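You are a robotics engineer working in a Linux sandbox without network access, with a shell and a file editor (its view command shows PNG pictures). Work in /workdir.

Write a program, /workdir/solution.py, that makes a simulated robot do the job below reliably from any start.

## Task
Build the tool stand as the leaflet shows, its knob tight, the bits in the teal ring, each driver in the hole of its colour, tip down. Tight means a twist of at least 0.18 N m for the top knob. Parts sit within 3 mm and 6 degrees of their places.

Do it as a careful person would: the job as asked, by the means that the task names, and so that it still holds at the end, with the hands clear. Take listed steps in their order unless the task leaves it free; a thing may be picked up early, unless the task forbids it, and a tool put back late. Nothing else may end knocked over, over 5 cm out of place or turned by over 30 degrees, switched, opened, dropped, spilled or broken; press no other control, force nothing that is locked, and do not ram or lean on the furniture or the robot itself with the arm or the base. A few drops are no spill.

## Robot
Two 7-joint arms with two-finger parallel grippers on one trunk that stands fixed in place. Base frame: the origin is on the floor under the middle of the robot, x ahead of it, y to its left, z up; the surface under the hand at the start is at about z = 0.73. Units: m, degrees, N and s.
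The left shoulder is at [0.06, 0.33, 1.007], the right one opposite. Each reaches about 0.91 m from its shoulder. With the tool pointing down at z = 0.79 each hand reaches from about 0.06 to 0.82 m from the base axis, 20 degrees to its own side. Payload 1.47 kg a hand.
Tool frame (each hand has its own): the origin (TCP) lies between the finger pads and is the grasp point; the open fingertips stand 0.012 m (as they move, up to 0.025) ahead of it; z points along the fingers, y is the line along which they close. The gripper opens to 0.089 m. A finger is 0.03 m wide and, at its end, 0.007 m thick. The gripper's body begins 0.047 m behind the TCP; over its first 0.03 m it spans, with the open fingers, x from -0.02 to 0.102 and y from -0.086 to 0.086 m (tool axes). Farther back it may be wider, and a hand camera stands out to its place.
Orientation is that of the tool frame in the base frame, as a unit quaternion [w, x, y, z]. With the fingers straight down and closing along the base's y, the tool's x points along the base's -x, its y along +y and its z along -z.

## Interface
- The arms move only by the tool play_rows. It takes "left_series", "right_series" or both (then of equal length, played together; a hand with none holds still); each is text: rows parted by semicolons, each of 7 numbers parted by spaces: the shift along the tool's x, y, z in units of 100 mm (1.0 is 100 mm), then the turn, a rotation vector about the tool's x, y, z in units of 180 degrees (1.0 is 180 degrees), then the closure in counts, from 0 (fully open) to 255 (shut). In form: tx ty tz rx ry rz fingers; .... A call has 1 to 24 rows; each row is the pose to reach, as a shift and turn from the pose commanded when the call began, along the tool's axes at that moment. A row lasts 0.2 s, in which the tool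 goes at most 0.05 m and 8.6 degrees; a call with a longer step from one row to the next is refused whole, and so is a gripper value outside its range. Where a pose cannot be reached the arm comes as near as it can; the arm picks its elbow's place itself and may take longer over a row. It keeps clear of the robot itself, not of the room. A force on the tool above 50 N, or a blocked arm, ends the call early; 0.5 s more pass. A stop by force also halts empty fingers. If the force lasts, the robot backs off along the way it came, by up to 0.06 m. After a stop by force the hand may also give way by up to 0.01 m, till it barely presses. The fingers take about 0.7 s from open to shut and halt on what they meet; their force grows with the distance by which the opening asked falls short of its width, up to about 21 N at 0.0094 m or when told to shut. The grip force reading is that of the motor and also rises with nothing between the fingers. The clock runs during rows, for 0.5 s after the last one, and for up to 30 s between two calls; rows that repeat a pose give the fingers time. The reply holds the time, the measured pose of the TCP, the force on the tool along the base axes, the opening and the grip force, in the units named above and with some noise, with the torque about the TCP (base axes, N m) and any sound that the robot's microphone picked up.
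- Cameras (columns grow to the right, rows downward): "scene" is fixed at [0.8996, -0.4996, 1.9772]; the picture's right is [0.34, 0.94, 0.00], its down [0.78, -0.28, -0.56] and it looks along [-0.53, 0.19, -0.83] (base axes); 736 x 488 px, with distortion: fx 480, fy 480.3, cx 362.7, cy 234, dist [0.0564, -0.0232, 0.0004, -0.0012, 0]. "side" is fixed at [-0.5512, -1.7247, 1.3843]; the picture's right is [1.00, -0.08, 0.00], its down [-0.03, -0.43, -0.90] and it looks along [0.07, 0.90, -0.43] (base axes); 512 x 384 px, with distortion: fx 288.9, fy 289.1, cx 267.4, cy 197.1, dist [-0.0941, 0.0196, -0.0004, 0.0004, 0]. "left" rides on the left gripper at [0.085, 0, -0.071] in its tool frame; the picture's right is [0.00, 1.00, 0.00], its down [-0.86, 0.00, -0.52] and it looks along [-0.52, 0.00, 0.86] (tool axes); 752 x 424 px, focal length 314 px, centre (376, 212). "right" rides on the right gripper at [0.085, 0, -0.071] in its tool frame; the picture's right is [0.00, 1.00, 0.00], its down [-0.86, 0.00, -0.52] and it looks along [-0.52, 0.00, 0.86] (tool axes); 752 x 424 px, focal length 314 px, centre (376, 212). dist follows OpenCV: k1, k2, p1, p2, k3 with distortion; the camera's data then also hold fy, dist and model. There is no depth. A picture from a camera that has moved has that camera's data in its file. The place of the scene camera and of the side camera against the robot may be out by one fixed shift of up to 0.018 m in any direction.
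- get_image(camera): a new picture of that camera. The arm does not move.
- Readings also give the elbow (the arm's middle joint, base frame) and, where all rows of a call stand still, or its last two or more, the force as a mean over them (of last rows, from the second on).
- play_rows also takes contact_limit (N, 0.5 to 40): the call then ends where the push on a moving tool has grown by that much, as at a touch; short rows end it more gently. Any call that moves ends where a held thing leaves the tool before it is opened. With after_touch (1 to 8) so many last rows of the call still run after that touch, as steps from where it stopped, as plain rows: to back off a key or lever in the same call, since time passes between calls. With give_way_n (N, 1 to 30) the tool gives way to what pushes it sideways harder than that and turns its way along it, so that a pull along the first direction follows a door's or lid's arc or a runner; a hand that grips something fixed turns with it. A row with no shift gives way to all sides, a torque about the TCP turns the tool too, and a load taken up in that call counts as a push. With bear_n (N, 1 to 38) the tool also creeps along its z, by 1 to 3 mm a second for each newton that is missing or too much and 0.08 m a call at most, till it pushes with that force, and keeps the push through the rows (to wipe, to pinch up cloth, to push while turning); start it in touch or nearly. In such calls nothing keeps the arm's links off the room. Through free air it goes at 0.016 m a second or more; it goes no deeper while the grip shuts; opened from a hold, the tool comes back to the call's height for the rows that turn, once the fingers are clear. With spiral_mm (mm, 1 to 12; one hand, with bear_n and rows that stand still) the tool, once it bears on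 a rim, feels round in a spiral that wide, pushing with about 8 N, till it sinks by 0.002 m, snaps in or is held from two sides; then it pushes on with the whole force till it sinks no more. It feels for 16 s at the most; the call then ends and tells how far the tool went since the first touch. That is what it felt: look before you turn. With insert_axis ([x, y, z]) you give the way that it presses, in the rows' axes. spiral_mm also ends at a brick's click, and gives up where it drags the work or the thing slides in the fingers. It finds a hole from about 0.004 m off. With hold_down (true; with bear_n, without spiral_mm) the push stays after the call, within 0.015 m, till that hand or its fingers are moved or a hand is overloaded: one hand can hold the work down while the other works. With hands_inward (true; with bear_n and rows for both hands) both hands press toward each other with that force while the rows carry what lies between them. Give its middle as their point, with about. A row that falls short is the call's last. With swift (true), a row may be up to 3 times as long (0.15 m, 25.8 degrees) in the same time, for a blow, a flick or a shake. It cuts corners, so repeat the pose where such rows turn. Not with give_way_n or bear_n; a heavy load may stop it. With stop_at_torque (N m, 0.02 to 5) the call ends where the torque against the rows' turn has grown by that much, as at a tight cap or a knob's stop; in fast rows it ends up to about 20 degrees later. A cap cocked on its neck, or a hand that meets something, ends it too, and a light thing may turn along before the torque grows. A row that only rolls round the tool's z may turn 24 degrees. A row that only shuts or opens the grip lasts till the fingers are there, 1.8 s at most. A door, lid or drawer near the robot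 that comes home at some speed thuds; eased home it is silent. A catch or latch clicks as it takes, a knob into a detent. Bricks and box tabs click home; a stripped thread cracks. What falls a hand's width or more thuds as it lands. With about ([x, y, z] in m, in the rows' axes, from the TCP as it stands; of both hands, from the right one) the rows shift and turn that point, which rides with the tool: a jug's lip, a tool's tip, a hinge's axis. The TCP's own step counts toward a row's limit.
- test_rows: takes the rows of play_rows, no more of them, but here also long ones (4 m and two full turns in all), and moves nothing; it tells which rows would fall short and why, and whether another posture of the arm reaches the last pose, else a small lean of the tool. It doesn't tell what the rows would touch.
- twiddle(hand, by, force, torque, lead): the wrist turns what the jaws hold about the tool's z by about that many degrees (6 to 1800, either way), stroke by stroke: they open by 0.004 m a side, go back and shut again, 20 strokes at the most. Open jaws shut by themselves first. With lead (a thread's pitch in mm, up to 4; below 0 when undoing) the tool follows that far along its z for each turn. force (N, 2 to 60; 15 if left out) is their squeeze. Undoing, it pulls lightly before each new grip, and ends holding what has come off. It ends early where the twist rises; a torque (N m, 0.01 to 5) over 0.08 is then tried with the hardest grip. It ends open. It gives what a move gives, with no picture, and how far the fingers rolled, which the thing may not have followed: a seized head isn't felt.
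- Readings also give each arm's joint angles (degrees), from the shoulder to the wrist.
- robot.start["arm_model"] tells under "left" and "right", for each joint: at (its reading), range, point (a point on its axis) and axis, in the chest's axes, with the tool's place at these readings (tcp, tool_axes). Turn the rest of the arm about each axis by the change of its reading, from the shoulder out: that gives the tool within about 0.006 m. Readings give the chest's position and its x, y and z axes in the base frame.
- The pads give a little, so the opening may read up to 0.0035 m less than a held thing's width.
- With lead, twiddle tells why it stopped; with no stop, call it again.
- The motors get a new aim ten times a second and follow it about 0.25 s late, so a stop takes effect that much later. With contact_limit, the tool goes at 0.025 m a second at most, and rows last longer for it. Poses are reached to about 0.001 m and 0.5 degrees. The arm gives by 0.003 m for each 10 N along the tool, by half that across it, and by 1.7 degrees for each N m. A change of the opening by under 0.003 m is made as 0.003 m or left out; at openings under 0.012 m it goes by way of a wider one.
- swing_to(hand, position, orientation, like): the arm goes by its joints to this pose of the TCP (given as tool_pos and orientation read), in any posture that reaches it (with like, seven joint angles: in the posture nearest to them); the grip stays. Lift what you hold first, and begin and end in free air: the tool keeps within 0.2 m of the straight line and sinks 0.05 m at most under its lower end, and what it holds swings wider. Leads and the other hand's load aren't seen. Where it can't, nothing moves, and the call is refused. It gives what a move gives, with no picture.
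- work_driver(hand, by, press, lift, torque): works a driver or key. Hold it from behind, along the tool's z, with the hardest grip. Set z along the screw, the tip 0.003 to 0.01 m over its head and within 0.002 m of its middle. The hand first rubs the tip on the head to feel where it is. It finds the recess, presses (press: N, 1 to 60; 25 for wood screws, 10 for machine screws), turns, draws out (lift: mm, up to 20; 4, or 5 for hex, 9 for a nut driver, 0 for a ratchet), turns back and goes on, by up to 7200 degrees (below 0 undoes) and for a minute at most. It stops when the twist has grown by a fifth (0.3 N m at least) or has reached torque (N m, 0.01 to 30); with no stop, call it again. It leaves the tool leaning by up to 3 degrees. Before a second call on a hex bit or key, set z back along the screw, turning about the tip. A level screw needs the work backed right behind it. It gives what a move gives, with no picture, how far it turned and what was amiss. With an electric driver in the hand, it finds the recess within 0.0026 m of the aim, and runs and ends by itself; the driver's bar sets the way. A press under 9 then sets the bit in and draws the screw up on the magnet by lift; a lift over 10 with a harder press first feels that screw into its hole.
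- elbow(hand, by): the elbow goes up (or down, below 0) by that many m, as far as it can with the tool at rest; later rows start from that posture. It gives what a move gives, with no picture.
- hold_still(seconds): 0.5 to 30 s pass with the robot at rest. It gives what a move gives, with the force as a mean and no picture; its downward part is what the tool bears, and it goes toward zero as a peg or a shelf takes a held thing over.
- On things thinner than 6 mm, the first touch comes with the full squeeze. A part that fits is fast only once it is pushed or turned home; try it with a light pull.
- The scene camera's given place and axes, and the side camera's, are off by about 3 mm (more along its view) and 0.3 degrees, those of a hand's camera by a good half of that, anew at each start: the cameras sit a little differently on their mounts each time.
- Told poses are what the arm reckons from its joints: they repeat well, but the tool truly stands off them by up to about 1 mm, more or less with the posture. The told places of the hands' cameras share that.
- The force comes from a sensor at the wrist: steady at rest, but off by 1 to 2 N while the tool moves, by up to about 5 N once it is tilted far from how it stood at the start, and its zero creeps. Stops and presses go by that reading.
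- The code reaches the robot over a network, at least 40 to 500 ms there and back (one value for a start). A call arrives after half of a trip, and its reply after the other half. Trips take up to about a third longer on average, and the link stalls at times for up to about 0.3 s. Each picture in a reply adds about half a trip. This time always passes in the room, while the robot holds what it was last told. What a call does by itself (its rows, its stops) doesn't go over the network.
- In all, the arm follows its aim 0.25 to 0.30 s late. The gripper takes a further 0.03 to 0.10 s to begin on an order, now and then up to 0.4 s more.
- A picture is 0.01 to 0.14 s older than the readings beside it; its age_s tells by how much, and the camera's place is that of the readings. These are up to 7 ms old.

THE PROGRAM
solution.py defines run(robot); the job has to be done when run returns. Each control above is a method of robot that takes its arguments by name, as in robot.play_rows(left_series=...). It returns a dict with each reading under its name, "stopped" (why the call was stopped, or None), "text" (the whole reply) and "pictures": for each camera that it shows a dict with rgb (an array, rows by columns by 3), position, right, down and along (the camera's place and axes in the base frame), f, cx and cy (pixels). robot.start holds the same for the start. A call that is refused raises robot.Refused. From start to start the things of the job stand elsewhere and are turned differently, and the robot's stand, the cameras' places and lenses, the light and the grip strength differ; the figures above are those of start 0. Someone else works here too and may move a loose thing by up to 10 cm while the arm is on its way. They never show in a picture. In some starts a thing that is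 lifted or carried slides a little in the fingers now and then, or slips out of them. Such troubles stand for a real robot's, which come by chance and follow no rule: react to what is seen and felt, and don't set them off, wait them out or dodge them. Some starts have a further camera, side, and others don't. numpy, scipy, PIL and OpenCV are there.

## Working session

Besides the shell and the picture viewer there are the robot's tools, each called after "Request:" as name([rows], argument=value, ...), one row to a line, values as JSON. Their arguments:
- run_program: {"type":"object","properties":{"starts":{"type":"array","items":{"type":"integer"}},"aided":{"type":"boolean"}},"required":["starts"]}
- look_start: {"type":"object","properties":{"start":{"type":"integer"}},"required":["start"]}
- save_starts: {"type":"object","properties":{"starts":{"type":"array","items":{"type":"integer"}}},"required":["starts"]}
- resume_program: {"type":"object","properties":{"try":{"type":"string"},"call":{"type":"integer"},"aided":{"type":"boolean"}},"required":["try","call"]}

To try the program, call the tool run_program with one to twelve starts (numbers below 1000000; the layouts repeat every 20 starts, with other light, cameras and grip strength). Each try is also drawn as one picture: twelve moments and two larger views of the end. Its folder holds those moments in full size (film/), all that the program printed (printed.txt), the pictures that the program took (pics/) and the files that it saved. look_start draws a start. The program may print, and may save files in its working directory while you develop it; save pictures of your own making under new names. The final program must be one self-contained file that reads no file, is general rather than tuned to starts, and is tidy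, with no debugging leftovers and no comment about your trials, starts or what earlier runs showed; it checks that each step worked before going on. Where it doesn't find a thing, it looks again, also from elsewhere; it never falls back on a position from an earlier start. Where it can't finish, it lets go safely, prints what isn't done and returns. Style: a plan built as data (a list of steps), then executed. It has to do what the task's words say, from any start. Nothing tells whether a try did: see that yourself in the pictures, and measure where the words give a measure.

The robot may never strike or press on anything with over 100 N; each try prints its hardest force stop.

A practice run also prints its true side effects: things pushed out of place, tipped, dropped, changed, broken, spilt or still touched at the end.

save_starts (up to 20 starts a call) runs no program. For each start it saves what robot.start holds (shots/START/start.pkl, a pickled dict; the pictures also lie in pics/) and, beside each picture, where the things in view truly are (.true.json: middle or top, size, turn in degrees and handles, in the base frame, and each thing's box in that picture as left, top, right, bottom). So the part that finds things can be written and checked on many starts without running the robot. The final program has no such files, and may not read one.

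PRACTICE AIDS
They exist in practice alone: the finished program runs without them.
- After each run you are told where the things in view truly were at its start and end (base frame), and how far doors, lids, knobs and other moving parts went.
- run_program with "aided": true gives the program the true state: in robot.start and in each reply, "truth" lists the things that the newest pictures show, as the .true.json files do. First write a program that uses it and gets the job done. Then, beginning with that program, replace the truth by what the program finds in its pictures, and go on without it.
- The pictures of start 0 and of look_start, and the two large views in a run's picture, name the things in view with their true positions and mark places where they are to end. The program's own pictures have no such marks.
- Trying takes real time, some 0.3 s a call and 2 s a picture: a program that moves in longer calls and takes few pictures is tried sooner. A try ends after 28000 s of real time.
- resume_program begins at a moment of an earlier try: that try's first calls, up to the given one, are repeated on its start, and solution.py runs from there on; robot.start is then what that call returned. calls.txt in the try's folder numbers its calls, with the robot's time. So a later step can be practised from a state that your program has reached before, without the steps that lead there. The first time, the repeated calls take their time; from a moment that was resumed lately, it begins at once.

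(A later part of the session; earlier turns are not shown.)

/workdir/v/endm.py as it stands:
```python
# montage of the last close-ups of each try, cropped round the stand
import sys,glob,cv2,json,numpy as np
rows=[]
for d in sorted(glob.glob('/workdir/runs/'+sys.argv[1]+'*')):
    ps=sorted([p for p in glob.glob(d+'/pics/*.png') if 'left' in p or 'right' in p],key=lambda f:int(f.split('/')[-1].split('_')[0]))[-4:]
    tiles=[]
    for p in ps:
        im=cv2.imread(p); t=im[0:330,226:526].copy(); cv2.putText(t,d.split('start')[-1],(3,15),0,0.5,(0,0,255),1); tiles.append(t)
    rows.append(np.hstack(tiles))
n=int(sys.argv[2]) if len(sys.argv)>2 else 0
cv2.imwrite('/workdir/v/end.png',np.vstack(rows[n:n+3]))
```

View /workdir/v/m.png

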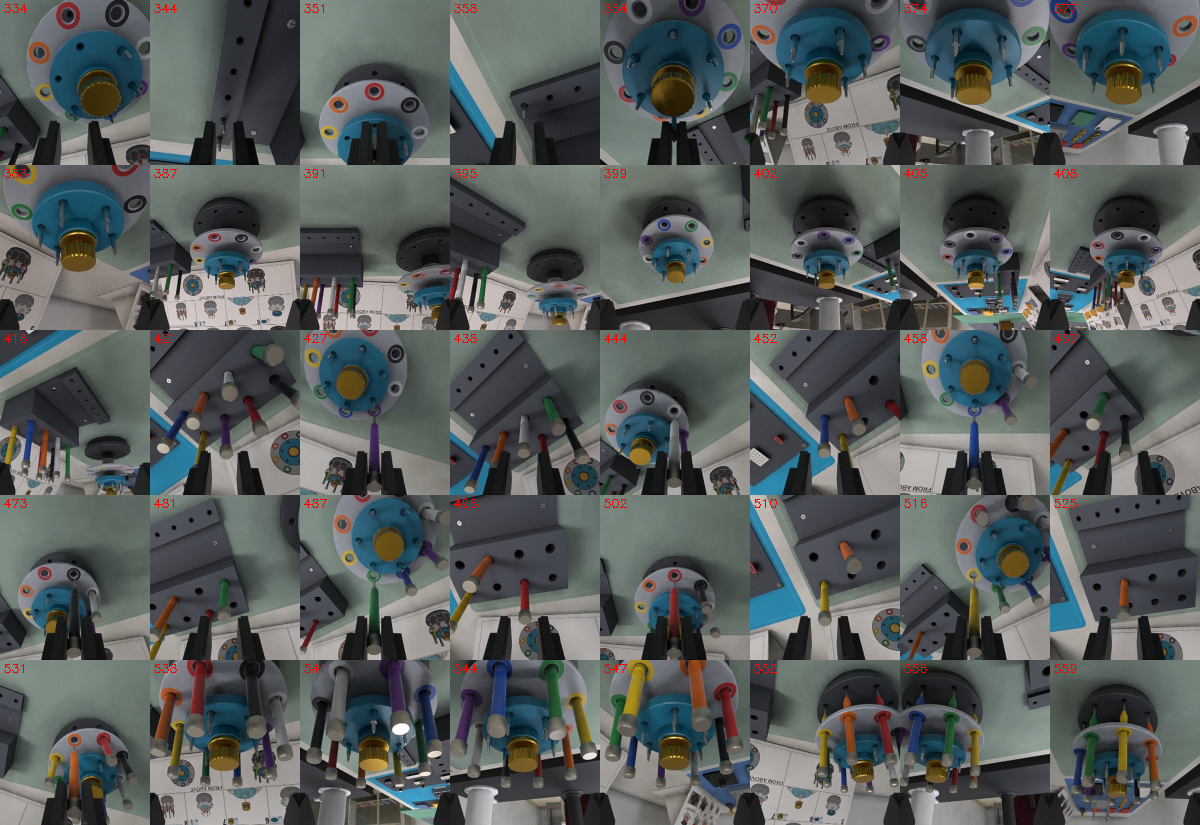

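Request:
run_program(starts=[148,149,150,151,152,153,154,155])

```text
start 148: the program ran to its end; ended at 985 s after 435 calls; force stops 0; side effects: none; picture: runs/045_start148/film.png
truly, at the start (base frame, m): well disc middle [0.401, 0.169, 0.744], turned -24.0 degrees; spacer tube middle [0.425, -0.028, 0.745], turned 98.0 degrees; colour disc middle [0.585, 0.251, 0.741], turned 78.0 degrees; bit ring middle [0.681, -0.322, 0.741], turned -19.0 degrees; precision driver middle [0.614, -0.177, 0.795], turned -90.0 degrees; precision driver middle [0.576, -0.213, 0.795], turned -90.0 degrees; precision driver middle [0.614, -0.249, 0.795], turned -90.0 degrees; precision driver middle [0.576, -0.141, 0.795], turned -90.0 degrees; precision driver middle [0.576, -0.249, 0.795], turned -90.0 degrees; precision driver middle [0.614, -0.213, 0.795], turned -90.0 degrees; precision driver middle [0.576, -0.177, 0.795], turned -90.0 degrees; precision driver middle [0.614, -0.141, 0.795], turned -90.0 degrees; spare bit middle [0.498, -0.132, 0.748], turned -90.0 degrees; spare bit middle [0.498, -0.157, 0.748], turned -90.0 degrees; spare bit middle [0.498, -0.182, 0.748], turned -90.0 degrees; spare bit middle [0.498, -0.207, 0.748], turned -90.0 degrees
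truly, at the end (base frame, m): well disc middle [0.54, 0.01, 0.762], turned -90.0 degrees; spacer tube middle [0.54, 0.01, 0.791], turned 177.0 degrees; colour disc middle [0.54, 0.01, 0.817], turned -90.0 degrees; bit ring middle [0.54, 0.01, 0.839], turned -90.0 degrees; precision driver middle [0.488, 0.01, 0.813], turned -79.0 degrees; precision driver middle [0.502, -0.027, 0.813], turned -60.0 degrees; precision driver middle [0.541, -0.043, 0.813], turned -100.0 degrees; precision driver middle [0.578, -0.026, 0.813], turned -90.0 degrees; precision driver middle [0.592, 0.01, 0.813], turned -49.0 degrees; precision driver middle [0.579, 0.048, 0.813], turned -30.0 degrees; precision driver middle [0.539, 0.064, 0.813], turned -89.0 degrees; precision driver middle [0.503, 0.048, 0.813], turned -69.0 degrees; spare bit middle [0.556, 0.037, 0.846], turned -140.0 degrees; spare bit middle [0.571, 0.011, 0.846], turned 160.0 degrees; spare bit middle [0.525, 0.037, 0.846], turned -70.0 degrees; spare bit middle [0.509, 0.011, 0.846], turned -11.0 degrees
put the colour disc on the post: the colour disc is not where it was

start 149: the program ran to its end; ended at 1013 s after 423 calls; force stops 0; side effects: none; picture: runs/045_start149/film.png
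truly, at the start (base frame, m): well disc middle [0.313, 0.161, 0.744], turned -100.0 degrees; spacer tube middle [0.276, -0.024, 0.745], turned 145.0 degrees; colour disc middle [0.482, 0.148, 0.741], turned -172.0 degrees; bit ring middle [0.284, -0.177, 0.741], turned 151.0 degrees; precision driver middle [0.514, -0.227, 0.795], turned -90.0 degrees; precision driver middle [0.476, -0.263, 0.795], turned -90.0 degrees; precision driver middle [0.514, -0.299, 0.795], turned -90.0 degrees; precision driver middle [0.476, -0.191, 0.795], turned -90.0 degrees; precision driver middle [0.476, -0.299, 0.795], turned -90.0 degrees; precision driver middle [0.514, -0.263, 0.795], turned -90.0 degrees; precision driver middle [0.476, -0.227, 0.795], turned -90.0 degrees; precision driver middle [0.514, -0.191, 0.795], turned -90.0 degrees; spare bit middle [0.398, -0.183, 0.748], turned -90.0 degrees; spare bit middle [0.398, -0.208, 0.748], turned -90.0 degrees; spare bit middle [0.398, -0.233, 0.748], turned -90.0 degrees; spare bit middle [0.398, -0.258, 0.748], turned -90.0 degrees
truly, at the end (base frame, m): well disc middle [0.44, -0.041, 0.762], turned -91.0 degrees; spacer tube middle [0.44, -0.04, 0.791], turned -96.0 degrees; colour disc middle [0.44, -0.04, 0.817], turned -90.0 degrees; bit ring middle [0.44, -0.04, 0.839], turned -89.0 degrees; precision driver middle [0.388, -0.04, 0.813], turned -79.0 degrees; precision driver middle [0.402, -0.078, 0.813], turned -50.0 degrees; precision driver middle [0.441, -0.094, 0.813], turned -79.0 degrees; precision driver middle [0.478, -0.077, 0.813], turned -100.0 degrees; precision driver middle [0.492, -0.039, 0.813], turned -49.0 degrees; precision driver middle [0.476, -0.003, 0.813], turned -30.0 degrees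; precision driver middle [0.439, 0.013, 0.813], turned -90.0 degrees; precision driver middle [0.403, -0.003, 0.813], turned -80.0 degrees; spare bit middle [0.455, -0.013, 0.846], turned -140.0 degrees; spare bit middle [0.471, -0.04, 0.846], turned 160.0 degrees; spare bit middle [0.424, -0.014, 0.846], turned -79.0 degrees; spare bit middle [0.456, -0.067, 0.846], turned 101.0 degrees

start 150: the program ran to its end; ended at 978 s after 408 calls; force stops 0; side effects: none; picture: runs/045_start150/film.png
truly, at the start (base frame, m): well disc middle [0.284, 0.367, 0.744], turned 88.0 degrees; spacer tube middle [0.321, 0.19, 0.745], turned 94.0 degrees; colour disc middle [0.478, 0.273, 0.741], turned -177.0 degrees; bit ring middle [0.298, 0.033, 0.741], turned -166.0 degrees; precision driver middle [0.514, -0.077, 0.795], turned -90.0 degrees; precision driver middle [0.476, -0.113, 0.795], turned -90.0 degrees; precision driver middle [0.514, -0.149, 0.795], turned -90.0 degrees; precision driver middle [0.476, -0.041, 0.795], turned -90.0 degrees; precision driver middle [0.476, -0.149, 0.795], turned -90.0 degrees; precision driver middle [0.514, -0.113, 0.795], turned -90.0 degrees; precision driver middle [0.476, -0.077, 0.795], turned -90.0 degrees; precision driver middle [0.514, -0.041, 0.795], turned -90.0 degrees; spare bit middle [0.398, -0.032, 0.748], turned -90.0 degrees; spare bit middle [0.398, -0.057, 0.748], turned -90.0 degrees; spare bit middle [0.398, -0.082, 0.748], turned -90.0 degrees; spare bit middle [0.398, -0.107, 0.748], turned -90.0 degrees
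truly, at the end (base frame, m): well disc middle [0.44, 0.11, 0.762], turned -89.0 degrees; colour disc middle [0.44, 0.11, 0.817], turned -90.0 degrees; bit ring middle [0.44, 0.11, 0.839], turned -91.0 degrees; precision driver middle [0.387, 0.11, 0.813], turned -110.0 degrees; precision driver middle [0.401, 0.072, 0.813], turned -70.0 degrees; precision driver middle [0.44, 0.056, 0.813], turned -110.0 degrees; precision driver middle [0.476, 0.072, 0.813], turned -90.0 degrees; precision driver middle [0.492, 0.111, 0.813], turned -50.0 degrees; precision driver middle [0.477, 0.147, 0.813], turned -101.0 degrees; precision driver middle [0.439, 0.162, 0.813], turned -90.0 degrees; precision driver middle [0.403, 0.147, 0.813], turned -140.0 degrees; spare bit middle [0.456, 0.137, 0.846], turned -141.0 degrees; spare bit middle [0.471, 0.11, 0.846], turned 169.0 degrees; spare bit middle [0.425, 0.137, 0.846], turned -61.0 degrees; spare bit middle [0.455, 0.083, 0.846], turned 59.0 degrees; spare bit middle [0.424, 0.083, 0.846], turned -50.0 degrees

start 151: the program ran to its end; ended at 1118 s after 488 calls; force stops 0; side effects: none; picture: runs/045_start151/film.png
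truly, at the start (base frame, m): well disc middle [0.293, 0.269, 0.744], turned -112.0 degrees; colour disc middle [0.5, 0.271, 0.741], turned -107.0 degrees; bit ring middle [0.326, -0.038, 0.741], turned -20.0 degrees; precision driver middle [0.514, -0.077, 0.795], turned -90.0 degrees; precision driver middle [0.476, -0.113, 0.795], turned -90.0 degrees; precision driver middle [0.514, -0.149, 0.795], turned -90.0 degrees; precision driver middle [0.476, -0.041, 0.795], turned -90.0 degrees; precision driver middle [0.476, -0.149, 0.795], turned -90.0 degrees; precision driver middle [0.514, -0.113, 0.795], turned -90.0 degrees; precision driver middle [0.476, -0.077, 0.795], turned -90.0 degrees; precision driver middle [0.514, -0.041, 0.795], turned -90.0 degrees; spare bit middle [0.398, -0.032, 0.748], turned -90.0 degrees; spare bit middle [0.398, -0.057, 0.748], turned -90.0 degrees; spare bit middle [0.398, -0.082, 0.748], turned -90.0 degrees; spare bit middle [0.398, -0.107, 0.748], turned -90.0 degrees; spare bit middle [0.398, -0.132, 0.748], turned -90.0 degrees
truly, at the end (base frame, m): well disc middle [0.44, 0.11, 0.762], turned -88.0 degrees; colour disc middle [0.44, 0.11, 0.817], turned -89.0 degrees; bit ring middle [0.44, 0.11, 0.839], turned -90.0 degrees; precision driver middle [0.388, 0.108, 0.813], turned -108.0 degrees; precision driver middle [0.403, 0.071, 0.813], turned -38.0 degrees; precision driver middle [0.442, 0.056, 0.813], turned -89.0 degrees; precision driver middle [0.478, 0.074, 0.813], turned -88.0 degrees; precision driver middle [0.493, 0.111, 0.813], turned -48.0 degrees; precision driver middle [0.477, 0.149, 0.813], turned -99.0 degrees; precision driver middle [0.439, 0.164, 0.813], turned -88.0 degrees; precision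 driver middle [0.402, 0.147, 0.813], turned -139.0 degrees; spare bit middle [0.455, 0.137, 0.846], turned -140.0 degrees; spare bit middle [0.471, 0.111, 0.846], turned 170.0 degrees; spare bit middle [0.425, 0.136, 0.846], turned -60.0 degrees; spare bit middle [0.409, 0.109, 0.846], turned -9.0 degrees; spare bit middle [0.425, 0.083, 0.846], turned -29.0 degrees
put the well disc on the post: the well disc did not go home

start 152: the program ran to its end; ended at 966 s after 433 calls; force stops 0; side effects: none; picture: runs/045_start152/film.png
truly, at the start (base frame, m): well disc middle [0.404, 0.235, 0.744], turned -85.0 degrees; spacer tube middle [0.385, 0.005, 0.745], turned 177.0 degrees; colour disc middle [0.648, 0.295, 0.741], turned 74.0 degrees; bit ring middle [0.353, -0.171, 0.741], turned -129.0 degrees; precision driver middle [0.614, -0.127, 0.795], turned -90.0 degrees; precision driver middle [0.576, -0.163, 0.795], turned -90.0 degrees; precision driver middle [0.614, -0.199, 0.795], turned -90.0 degrees; precision driver middle [0.576, -0.091, 0.795], turned -90.0 degrees; precision driver middle [0.576, -0.199, 0.795], turned -90.0 degrees; precision driver middle [0.614, -0.163, 0.795], turned -90.0 degrees; precision driver middle [0.576, -0.127, 0.795], turned -90.0 degrees; precision driver middle [0.614, -0.091, 0.795], turned -90.0 degrees; spare bit middle [0.498, -0.082, 0.748], turned -90.0 degrees; spare bit middle [0.498, -0.107, 0.748], turned -90.0 degrees; spare bit middle [0.498, -0.132, 0.748], turned -90.0 degrees; spare bit middle [0.498, -0.157, 0.748], turned -90.0 degrees
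truly, at the end (base frame, m): well disc middle [0.54, 0.06, 0.762], turned -91.0 degrees; spacer tube middle [0.541, 0.06, 0.791], turned -134.0 degrees; colour disc middle [0.54, 0.06, 0.817], turned -90.0 degrees; bit ring middle [0.54, 0.06, 0.839], turned -90.0 degrees; precision driver middle [0.488, 0.061, 0.813], turned -80.0 degrees; precision driver middle [0.502, 0.022, 0.813], turned -60.0 degrees; precision driver middle [0.541, 0.006, 0.813], turned -110.0 degrees; precision driver middle [0.577, 0.022, 0.813], turned -101.0 degrees; precision driver middle [0.593, 0.059, 0.813], turned -50.0 degrees; precision driver middle [0.579, 0.097, 0.813], turned -30.0 degrees; precision driver middle [0.54, 0.113, 0.813], turned -90.0 degrees; precision driver middle [0.504, 0.097, 0.813], turned -80.0 degrees; spare bit middle [0.556, 0.086, 0.846], turned -139.0 degrees; spare bit middle [0.571, 0.06, 0.846], turned 169.0 degrees; spare bit middle [0.525, 0.087, 0.846], turned -80.0 degrees; spare bit middle [0.556, 0.034, 0.846], turned 100.0 degrees

start 153: the program ran to its end; ended at 1244 s after 570 calls; force stops 0; side effects: none; picture: runs/045_start153/film.png
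truly, at the start (base frame, m): well disc middle [0.381, 0.133, 0.744], turned 69.0 degrees; spacer tube middle [0.349, -0.131, 0.745], turned -38.0 degrees; colour disc middle [0.577, 0.203, 0.741], turned -22.0 degrees; bit ring middle [0.392, -0.243, 0.741], turned -167.0 degrees; precision driver middle [0.614, -0.177, 0.795], turned -90.0 degrees; precision driver middle [0.576, -0.213, 0.795], turned -90.0 degrees; precision driver middle [0.614, -0.249, 0.795], turned -90.0 degrees; precision driver middle [0.576, -0.141, 0.795], turned -90.0 degrees; precision driver middle [0.576, -0.249, 0.795], turned -90.0 degrees; precision driver middle [0.614, -0.213, 0.795], turned -90.0 degrees; precision driver middle [0.576, -0.177, 0.795], turned -90.0 degrees; precision driver middle [0.614, -0.141, 0.795], turned -90.0 degrees; spare bit middle [0.498, -0.132, 0.748], turned -90.0 degrees; spare bit middle [0.498, -0.157, 0.748], turned -90.0 degrees; spare bit middle [0.498, -0.182, 0.748], turned -90.0 degrees; spare bit middle [0.498, -0.207, 0.748], turned -90.0 degrees
truly, at the end (base frame, m): well disc middle [0.54, 0.01, 0.762], turned -90.0 degrees; spacer tube middle [0.54, 0.01, 0.791], turned -128.0 degrees; colour disc middle [0.54, 0.01, 0.817], turned -90.0 degrees; bit ring middle [0.54, 0.01, 0.839], turned -90.0 degrees; precision driver middle [0.488, 0.011, 0.813], turned -79.0 degrees; precision driver middle [0.504, -0.028, 0.813], turned -30.0 degrees; precision driver middle [0.541, -0.044, 0.813], turned -101.0 degrees; precision driver middle [0.577, -0.027, 0.813], turned -80.0 degrees; precision driver middle [0.593, 0.009, 0.813], turned -50.0 degrees; precision driver middle [0.579, 0.047, 0.813], turned -29.0 degrees; precision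 driver middle [0.54, 0.064, 0.813], turned -89.0 degrees; precision driver middle [0.504, 0.047, 0.813], turned -79.0 degrees; spare bit middle [0.556, 0.037, 0.846], turned -139.0 degrees; spare bit middle [0.571, 0.009, 0.846], turned 160.0 degrees; spare bit middle [0.525, 0.036, 0.846], turned -79.0 degrees; spare bit middle [0.51, 0.009, 0.846], turned -10.0 degrees
put bit 3 in the teal ring: the right arm stopped on its way: stopped in row 11 (right hand): the held thing left the tool; the commanded pose is now the measured one

start 154: the program ran to its end; ended at 1154 s after 473 calls; force stops 0; side effects: none; picture: runs/045_start154/film.png
truly, at the start (base frame, m): well disc middle [0.284, 0.221, 0.744], turned -95.0 degrees; spacer tube middle [0.327, -0.264, 0.745], turned 160.0 degrees; colour disc middle [0.481, 0.262, 0.741], turned -83.0 degrees; bit ring middle [0.303, -0.085, 0.741], turned 113.0 degrees; precision driver middle [0.514, -0.177, 0.795], turned -90.0 degrees; precision driver middle [0.476, -0.213, 0.795], turned -90.0 degrees; precision driver middle [0.514, -0.249, 0.795], turned -90.0 degrees; precision driver middle [0.476, -0.141, 0.795], turned -90.0 degrees; precision driver middle [0.476, -0.249, 0.795], turned -90.0 degrees; precision driver middle [0.514, -0.213, 0.795], turned -90.0 degrees; precision driver middle [0.476, -0.177, 0.795], turned -90.0 degrees; precision driver middle [0.514, -0.141, 0.795], turned -90.0 degrees; spare bit middle [0.398, -0.132, 0.748], turned -90.0 degrees; spare bit middle [0.398, -0.157, 0.748], turned -90.0 degrees; spare bit middle [0.398, -0.182, 0.748], turned -90.0 degrees; spare bit middle [0.398, -0.207, 0.748], turned -90.0 degrees
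truly, at the end (base frame, m): well disc middle [0.44, 0.01, 0.762], turned -89.0 degrees; spacer tube middle [0.44, 0.009, 0.791], turned 106.0 degrees; colour disc middle [0.44, 0.01, 0.817], turned -89.0 degrees; bit ring middle [0.44, 0.01, 0.839], turned -90.0 degrees; precision driver middle [0.388, 0.01, 0.813], turned -79.0 degrees; precision driver middle [0.402, -0.028, 0.813], turned -59.0 degrees; precision driver middle [0.44, -0.043, 0.813], turned -110.0 degrees; precision driver middle [0.478, -0.026, 0.813], turned -90.0 degrees; precision driver middle [0.494, 0.01, 0.813], turned -49.0 degrees; precision driver middle [0.478, 0.048, 0.813], turned -29.0 degrees; precision driver middle [0.439, 0.064, 0.813], turned -89.0 degrees; precision driver middle [0.403, 0.047, 0.813], turned -79.0 degrees; spare bit middle [0.455, 0.037, 0.846], turned -137.0 degrees; spare bit middle [0.471, 0.01, 0.846], turned 161.0 degrees; spare bit middle [0.425, 0.037, 0.846], turned -79.0 degrees; spare bit middle [0.456, -0.016, 0.846], turned 100.0 degrees
put bit 6 in the teal ring: the bit 6 slipped out of the fingers

start 155: the program ran to its end; ended at 1011 s after 454 calls; force stops 0; side effects: none; picture: runs/045_start155/film.png
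truly, at the start (base frame, m): well disc middle [0.331, 0.351, 0.744], turned -94.0 degrees; spacer tube middle [0.454, 0.013, 0.745], turned 161.0 degrees; colour disc middle [0.497, 0.315, 0.741], turned -171.0 degrees; bit ring middle [0.362, 0.144, 0.741], turned 76.0 degrees; precision driver middle [0.564, -0.077, 0.795], turned -90.0 degrees; precision driver middle [0.526, -0.113, 0.795], turned -90.0 degrees; precision driver middle [0.564, -0.149, 0.795], turned -90.0 degrees; precision driver middle [0.526, -0.041, 0.795], turned -90.0 degrees; precision driver middle [0.526, -0.149, 0.795], turned -90.0 degrees; precision driver middle [0.564, -0.113, 0.795], turned -90.0 degrees; precision driver middle [0.526, -0.077, 0.795], turned -90.0 degrees; precision driver middle [0.564, -0.041, 0.795], turned -90.0 degrees; spare bit middle [0.448, -0.032, 0.748], turned -90.0 degrees; spare bit middle [0.448, -0.057, 0.748], turned -90.0 degrees; spare bit middle [0.448, -0.082, 0.748], turned -90.0 degrees; spare bit middle [0.448, -0.107, 0.748], turned -90.0 degrees
truly, at the end (base frame, m): well disc middle [0.49, 0.11, 0.762], turned -89.0 degrees; spacer tube middle [0.49, 0.11, 0.791], turned 171.0 degrees; colour disc middle [0.49, 0.11, 0.817], turned -89.0 degrees; bit ring middle [0.49, 0.11, 0.839], turned -89.0 degrees; precision driver middle [0.438, 0.109, 0.813], turned -108.0 degrees; precision driver middle [0.452, 0.072, 0.813], turned -69.0 degrees; precision driver middle [0.492, 0.056, 0.813], turned -109.0 degrees; precision driver middle [0.527, 0.073, 0.813], turned -89.0 degrees; precision driver middle [0.542, 0.11, 0.813], turned -48.0 degrees; precision driver middle [0.528, 0.148, 0.813], turned -99.0 degrees; precision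 driver middle [0.49, 0.164, 0.813], turned -89.0 degrees; precision driver middle [0.451, 0.147, 0.813], turned 20.0 degrees; spare bit middle [0.506, 0.137, 0.846], turned -139.0 degrees; spare bit middle [0.521, 0.111, 0.846], turned 171.0 degrees; spare bit middle [0.476, 0.135, 0.846], turned -105.0 degrees; spare bit middle [0.506, 0.083, 0.846], turned 50.0 degrees
```

```bash
cd /workdir && for k in 0 3 6; do python3 v/endm.py 045 $k && cp v/end.png v/end_$k.png; done; for d in runs/045_start*; do echo -n "$(basename $d):$(grep -c twiddle $d/calls.txt) "; done; echo; cmp solution.py runs/045_start155/solution.py && echo same; cat runs/04[45]_start*/printed.txt | cut -c1-130 | sed 's/stopped on its way: stopped in row [0-9]* ([a-z ]*)//' | sort | uniq -c; grep -lE "left the tool|slipped" runs/04[45]_start*/printed.txt | wc -l;  grep -hE "left the tool|slipped" runs/04[45]_start*/printed.txt | wc -l
```

```text
045_start148:3 045_start149:3 045_start150:3 045_start151:3 045_start152:3 045_start153:3 045_start154:3 045_start155:3 
same
      1 put bit 2 in the teal ring: the bit 2 slipped out of the fingers
      1 put bit 3 in the teal ring: the bit 3 slipped out of the fingers
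      2 put bit 3 in the teal ring: the right arm : the held thing left the tool; the co
      1 put bit 4 in the teal ring: the bit 4 slipped out of the fingers
      1 put bit 4 in the teal ring: the right arm : the held thing left the tool; the com
      1 put bit 5 in the teal ring: the right arm : the held thing left the tool; the co
      1 put bit 5 in the teal ring: the right arm : the held thing left the tool; the com
      1 put bit 6 in the teal ring: the bit 6 slipped out of the fingers
      1 put the colour disc on the post: the colour disc is not where it was
      1 put the matching driver in hole 1: the right arm : the held thing left the tool;
      1 put the spacer tube on the post: the spacer tube is not where it was
      1 put the teal ring on the post: the left arm : the held thing left the tool; the c
      1 put the teal ring on the post: the right arm : the held thing left the tool; the 
      1 put the teal ring on the post: the teal ring is turned another way than it seemed
      1 put the teal ring on the post: the teal ring slipped out of the fingers
      1 put the well disc on the post: the left arm : the held thing left the tool; the co
      1 put the well disc on the post: the well disc did not go home
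      1 screw the knob tight: the knob is not where it was
10
14
```

View /workdir/v/end_0.png

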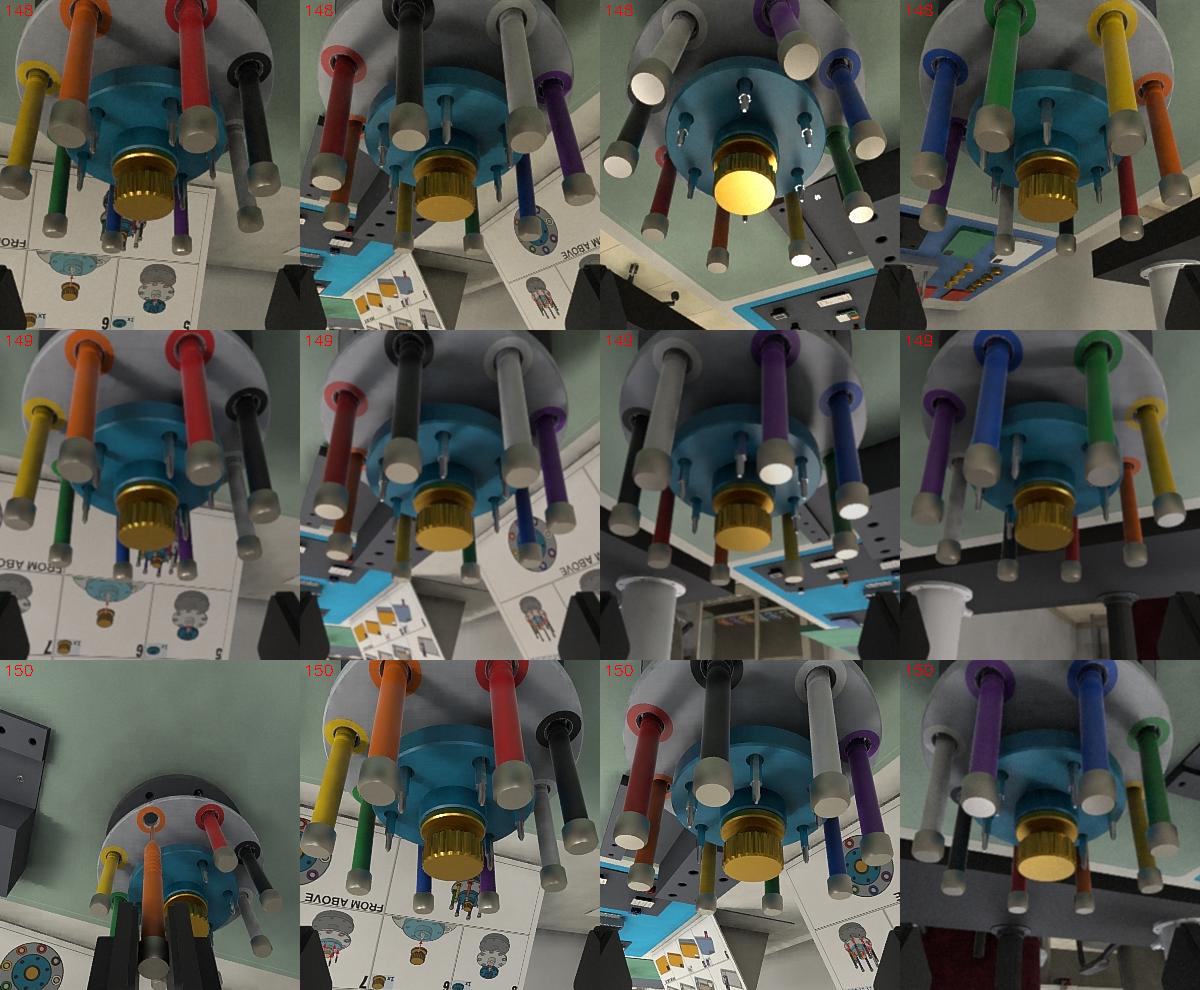

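View /workdir/v/end_3.png

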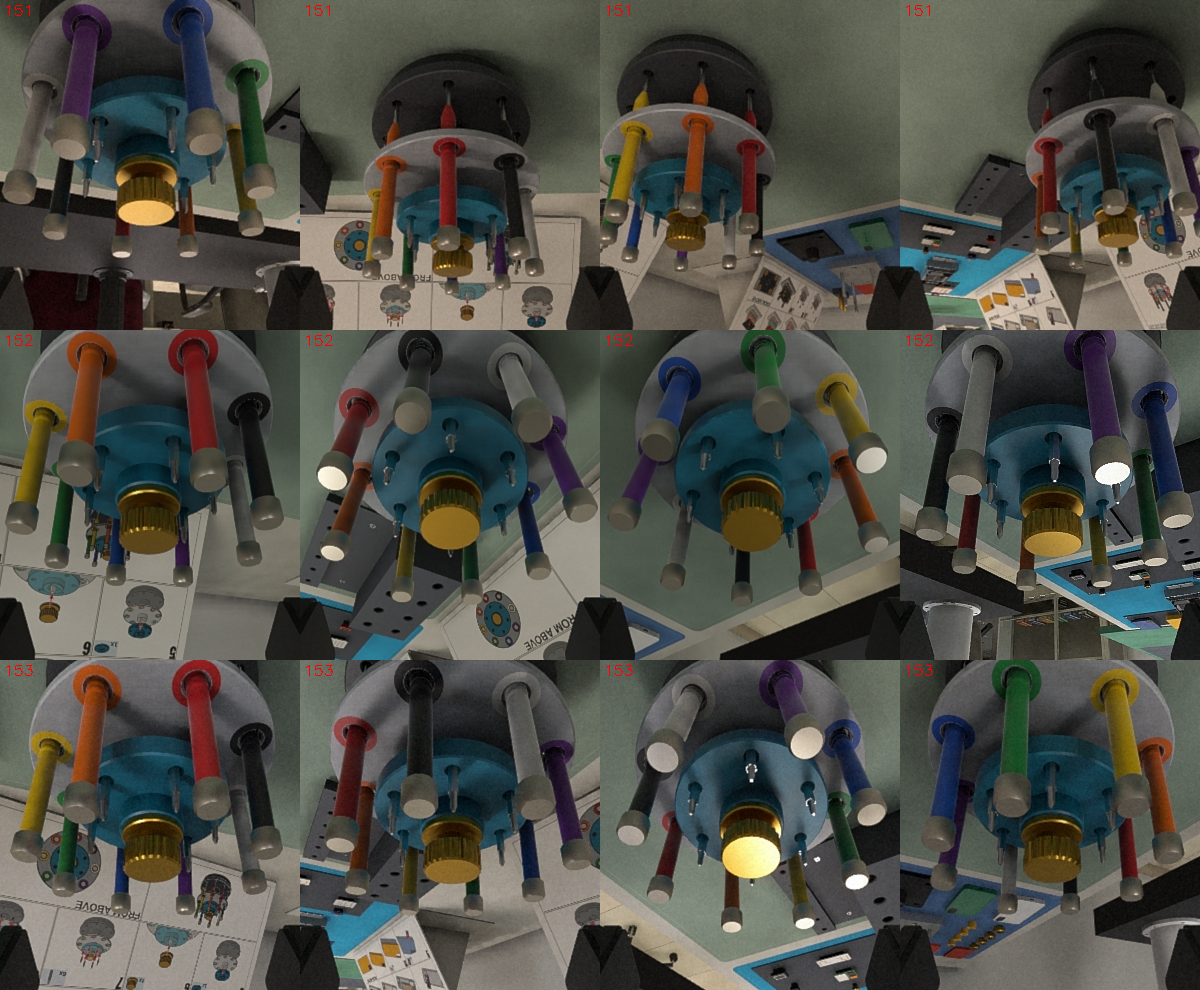

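View /workdir/v/end_6.png

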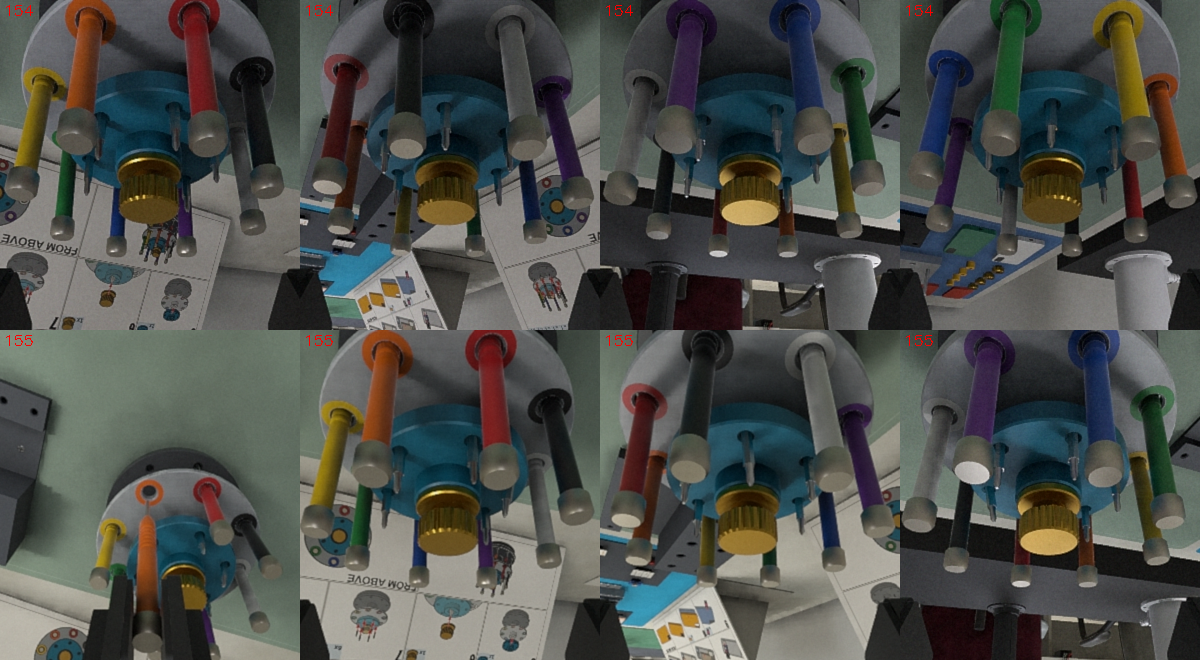

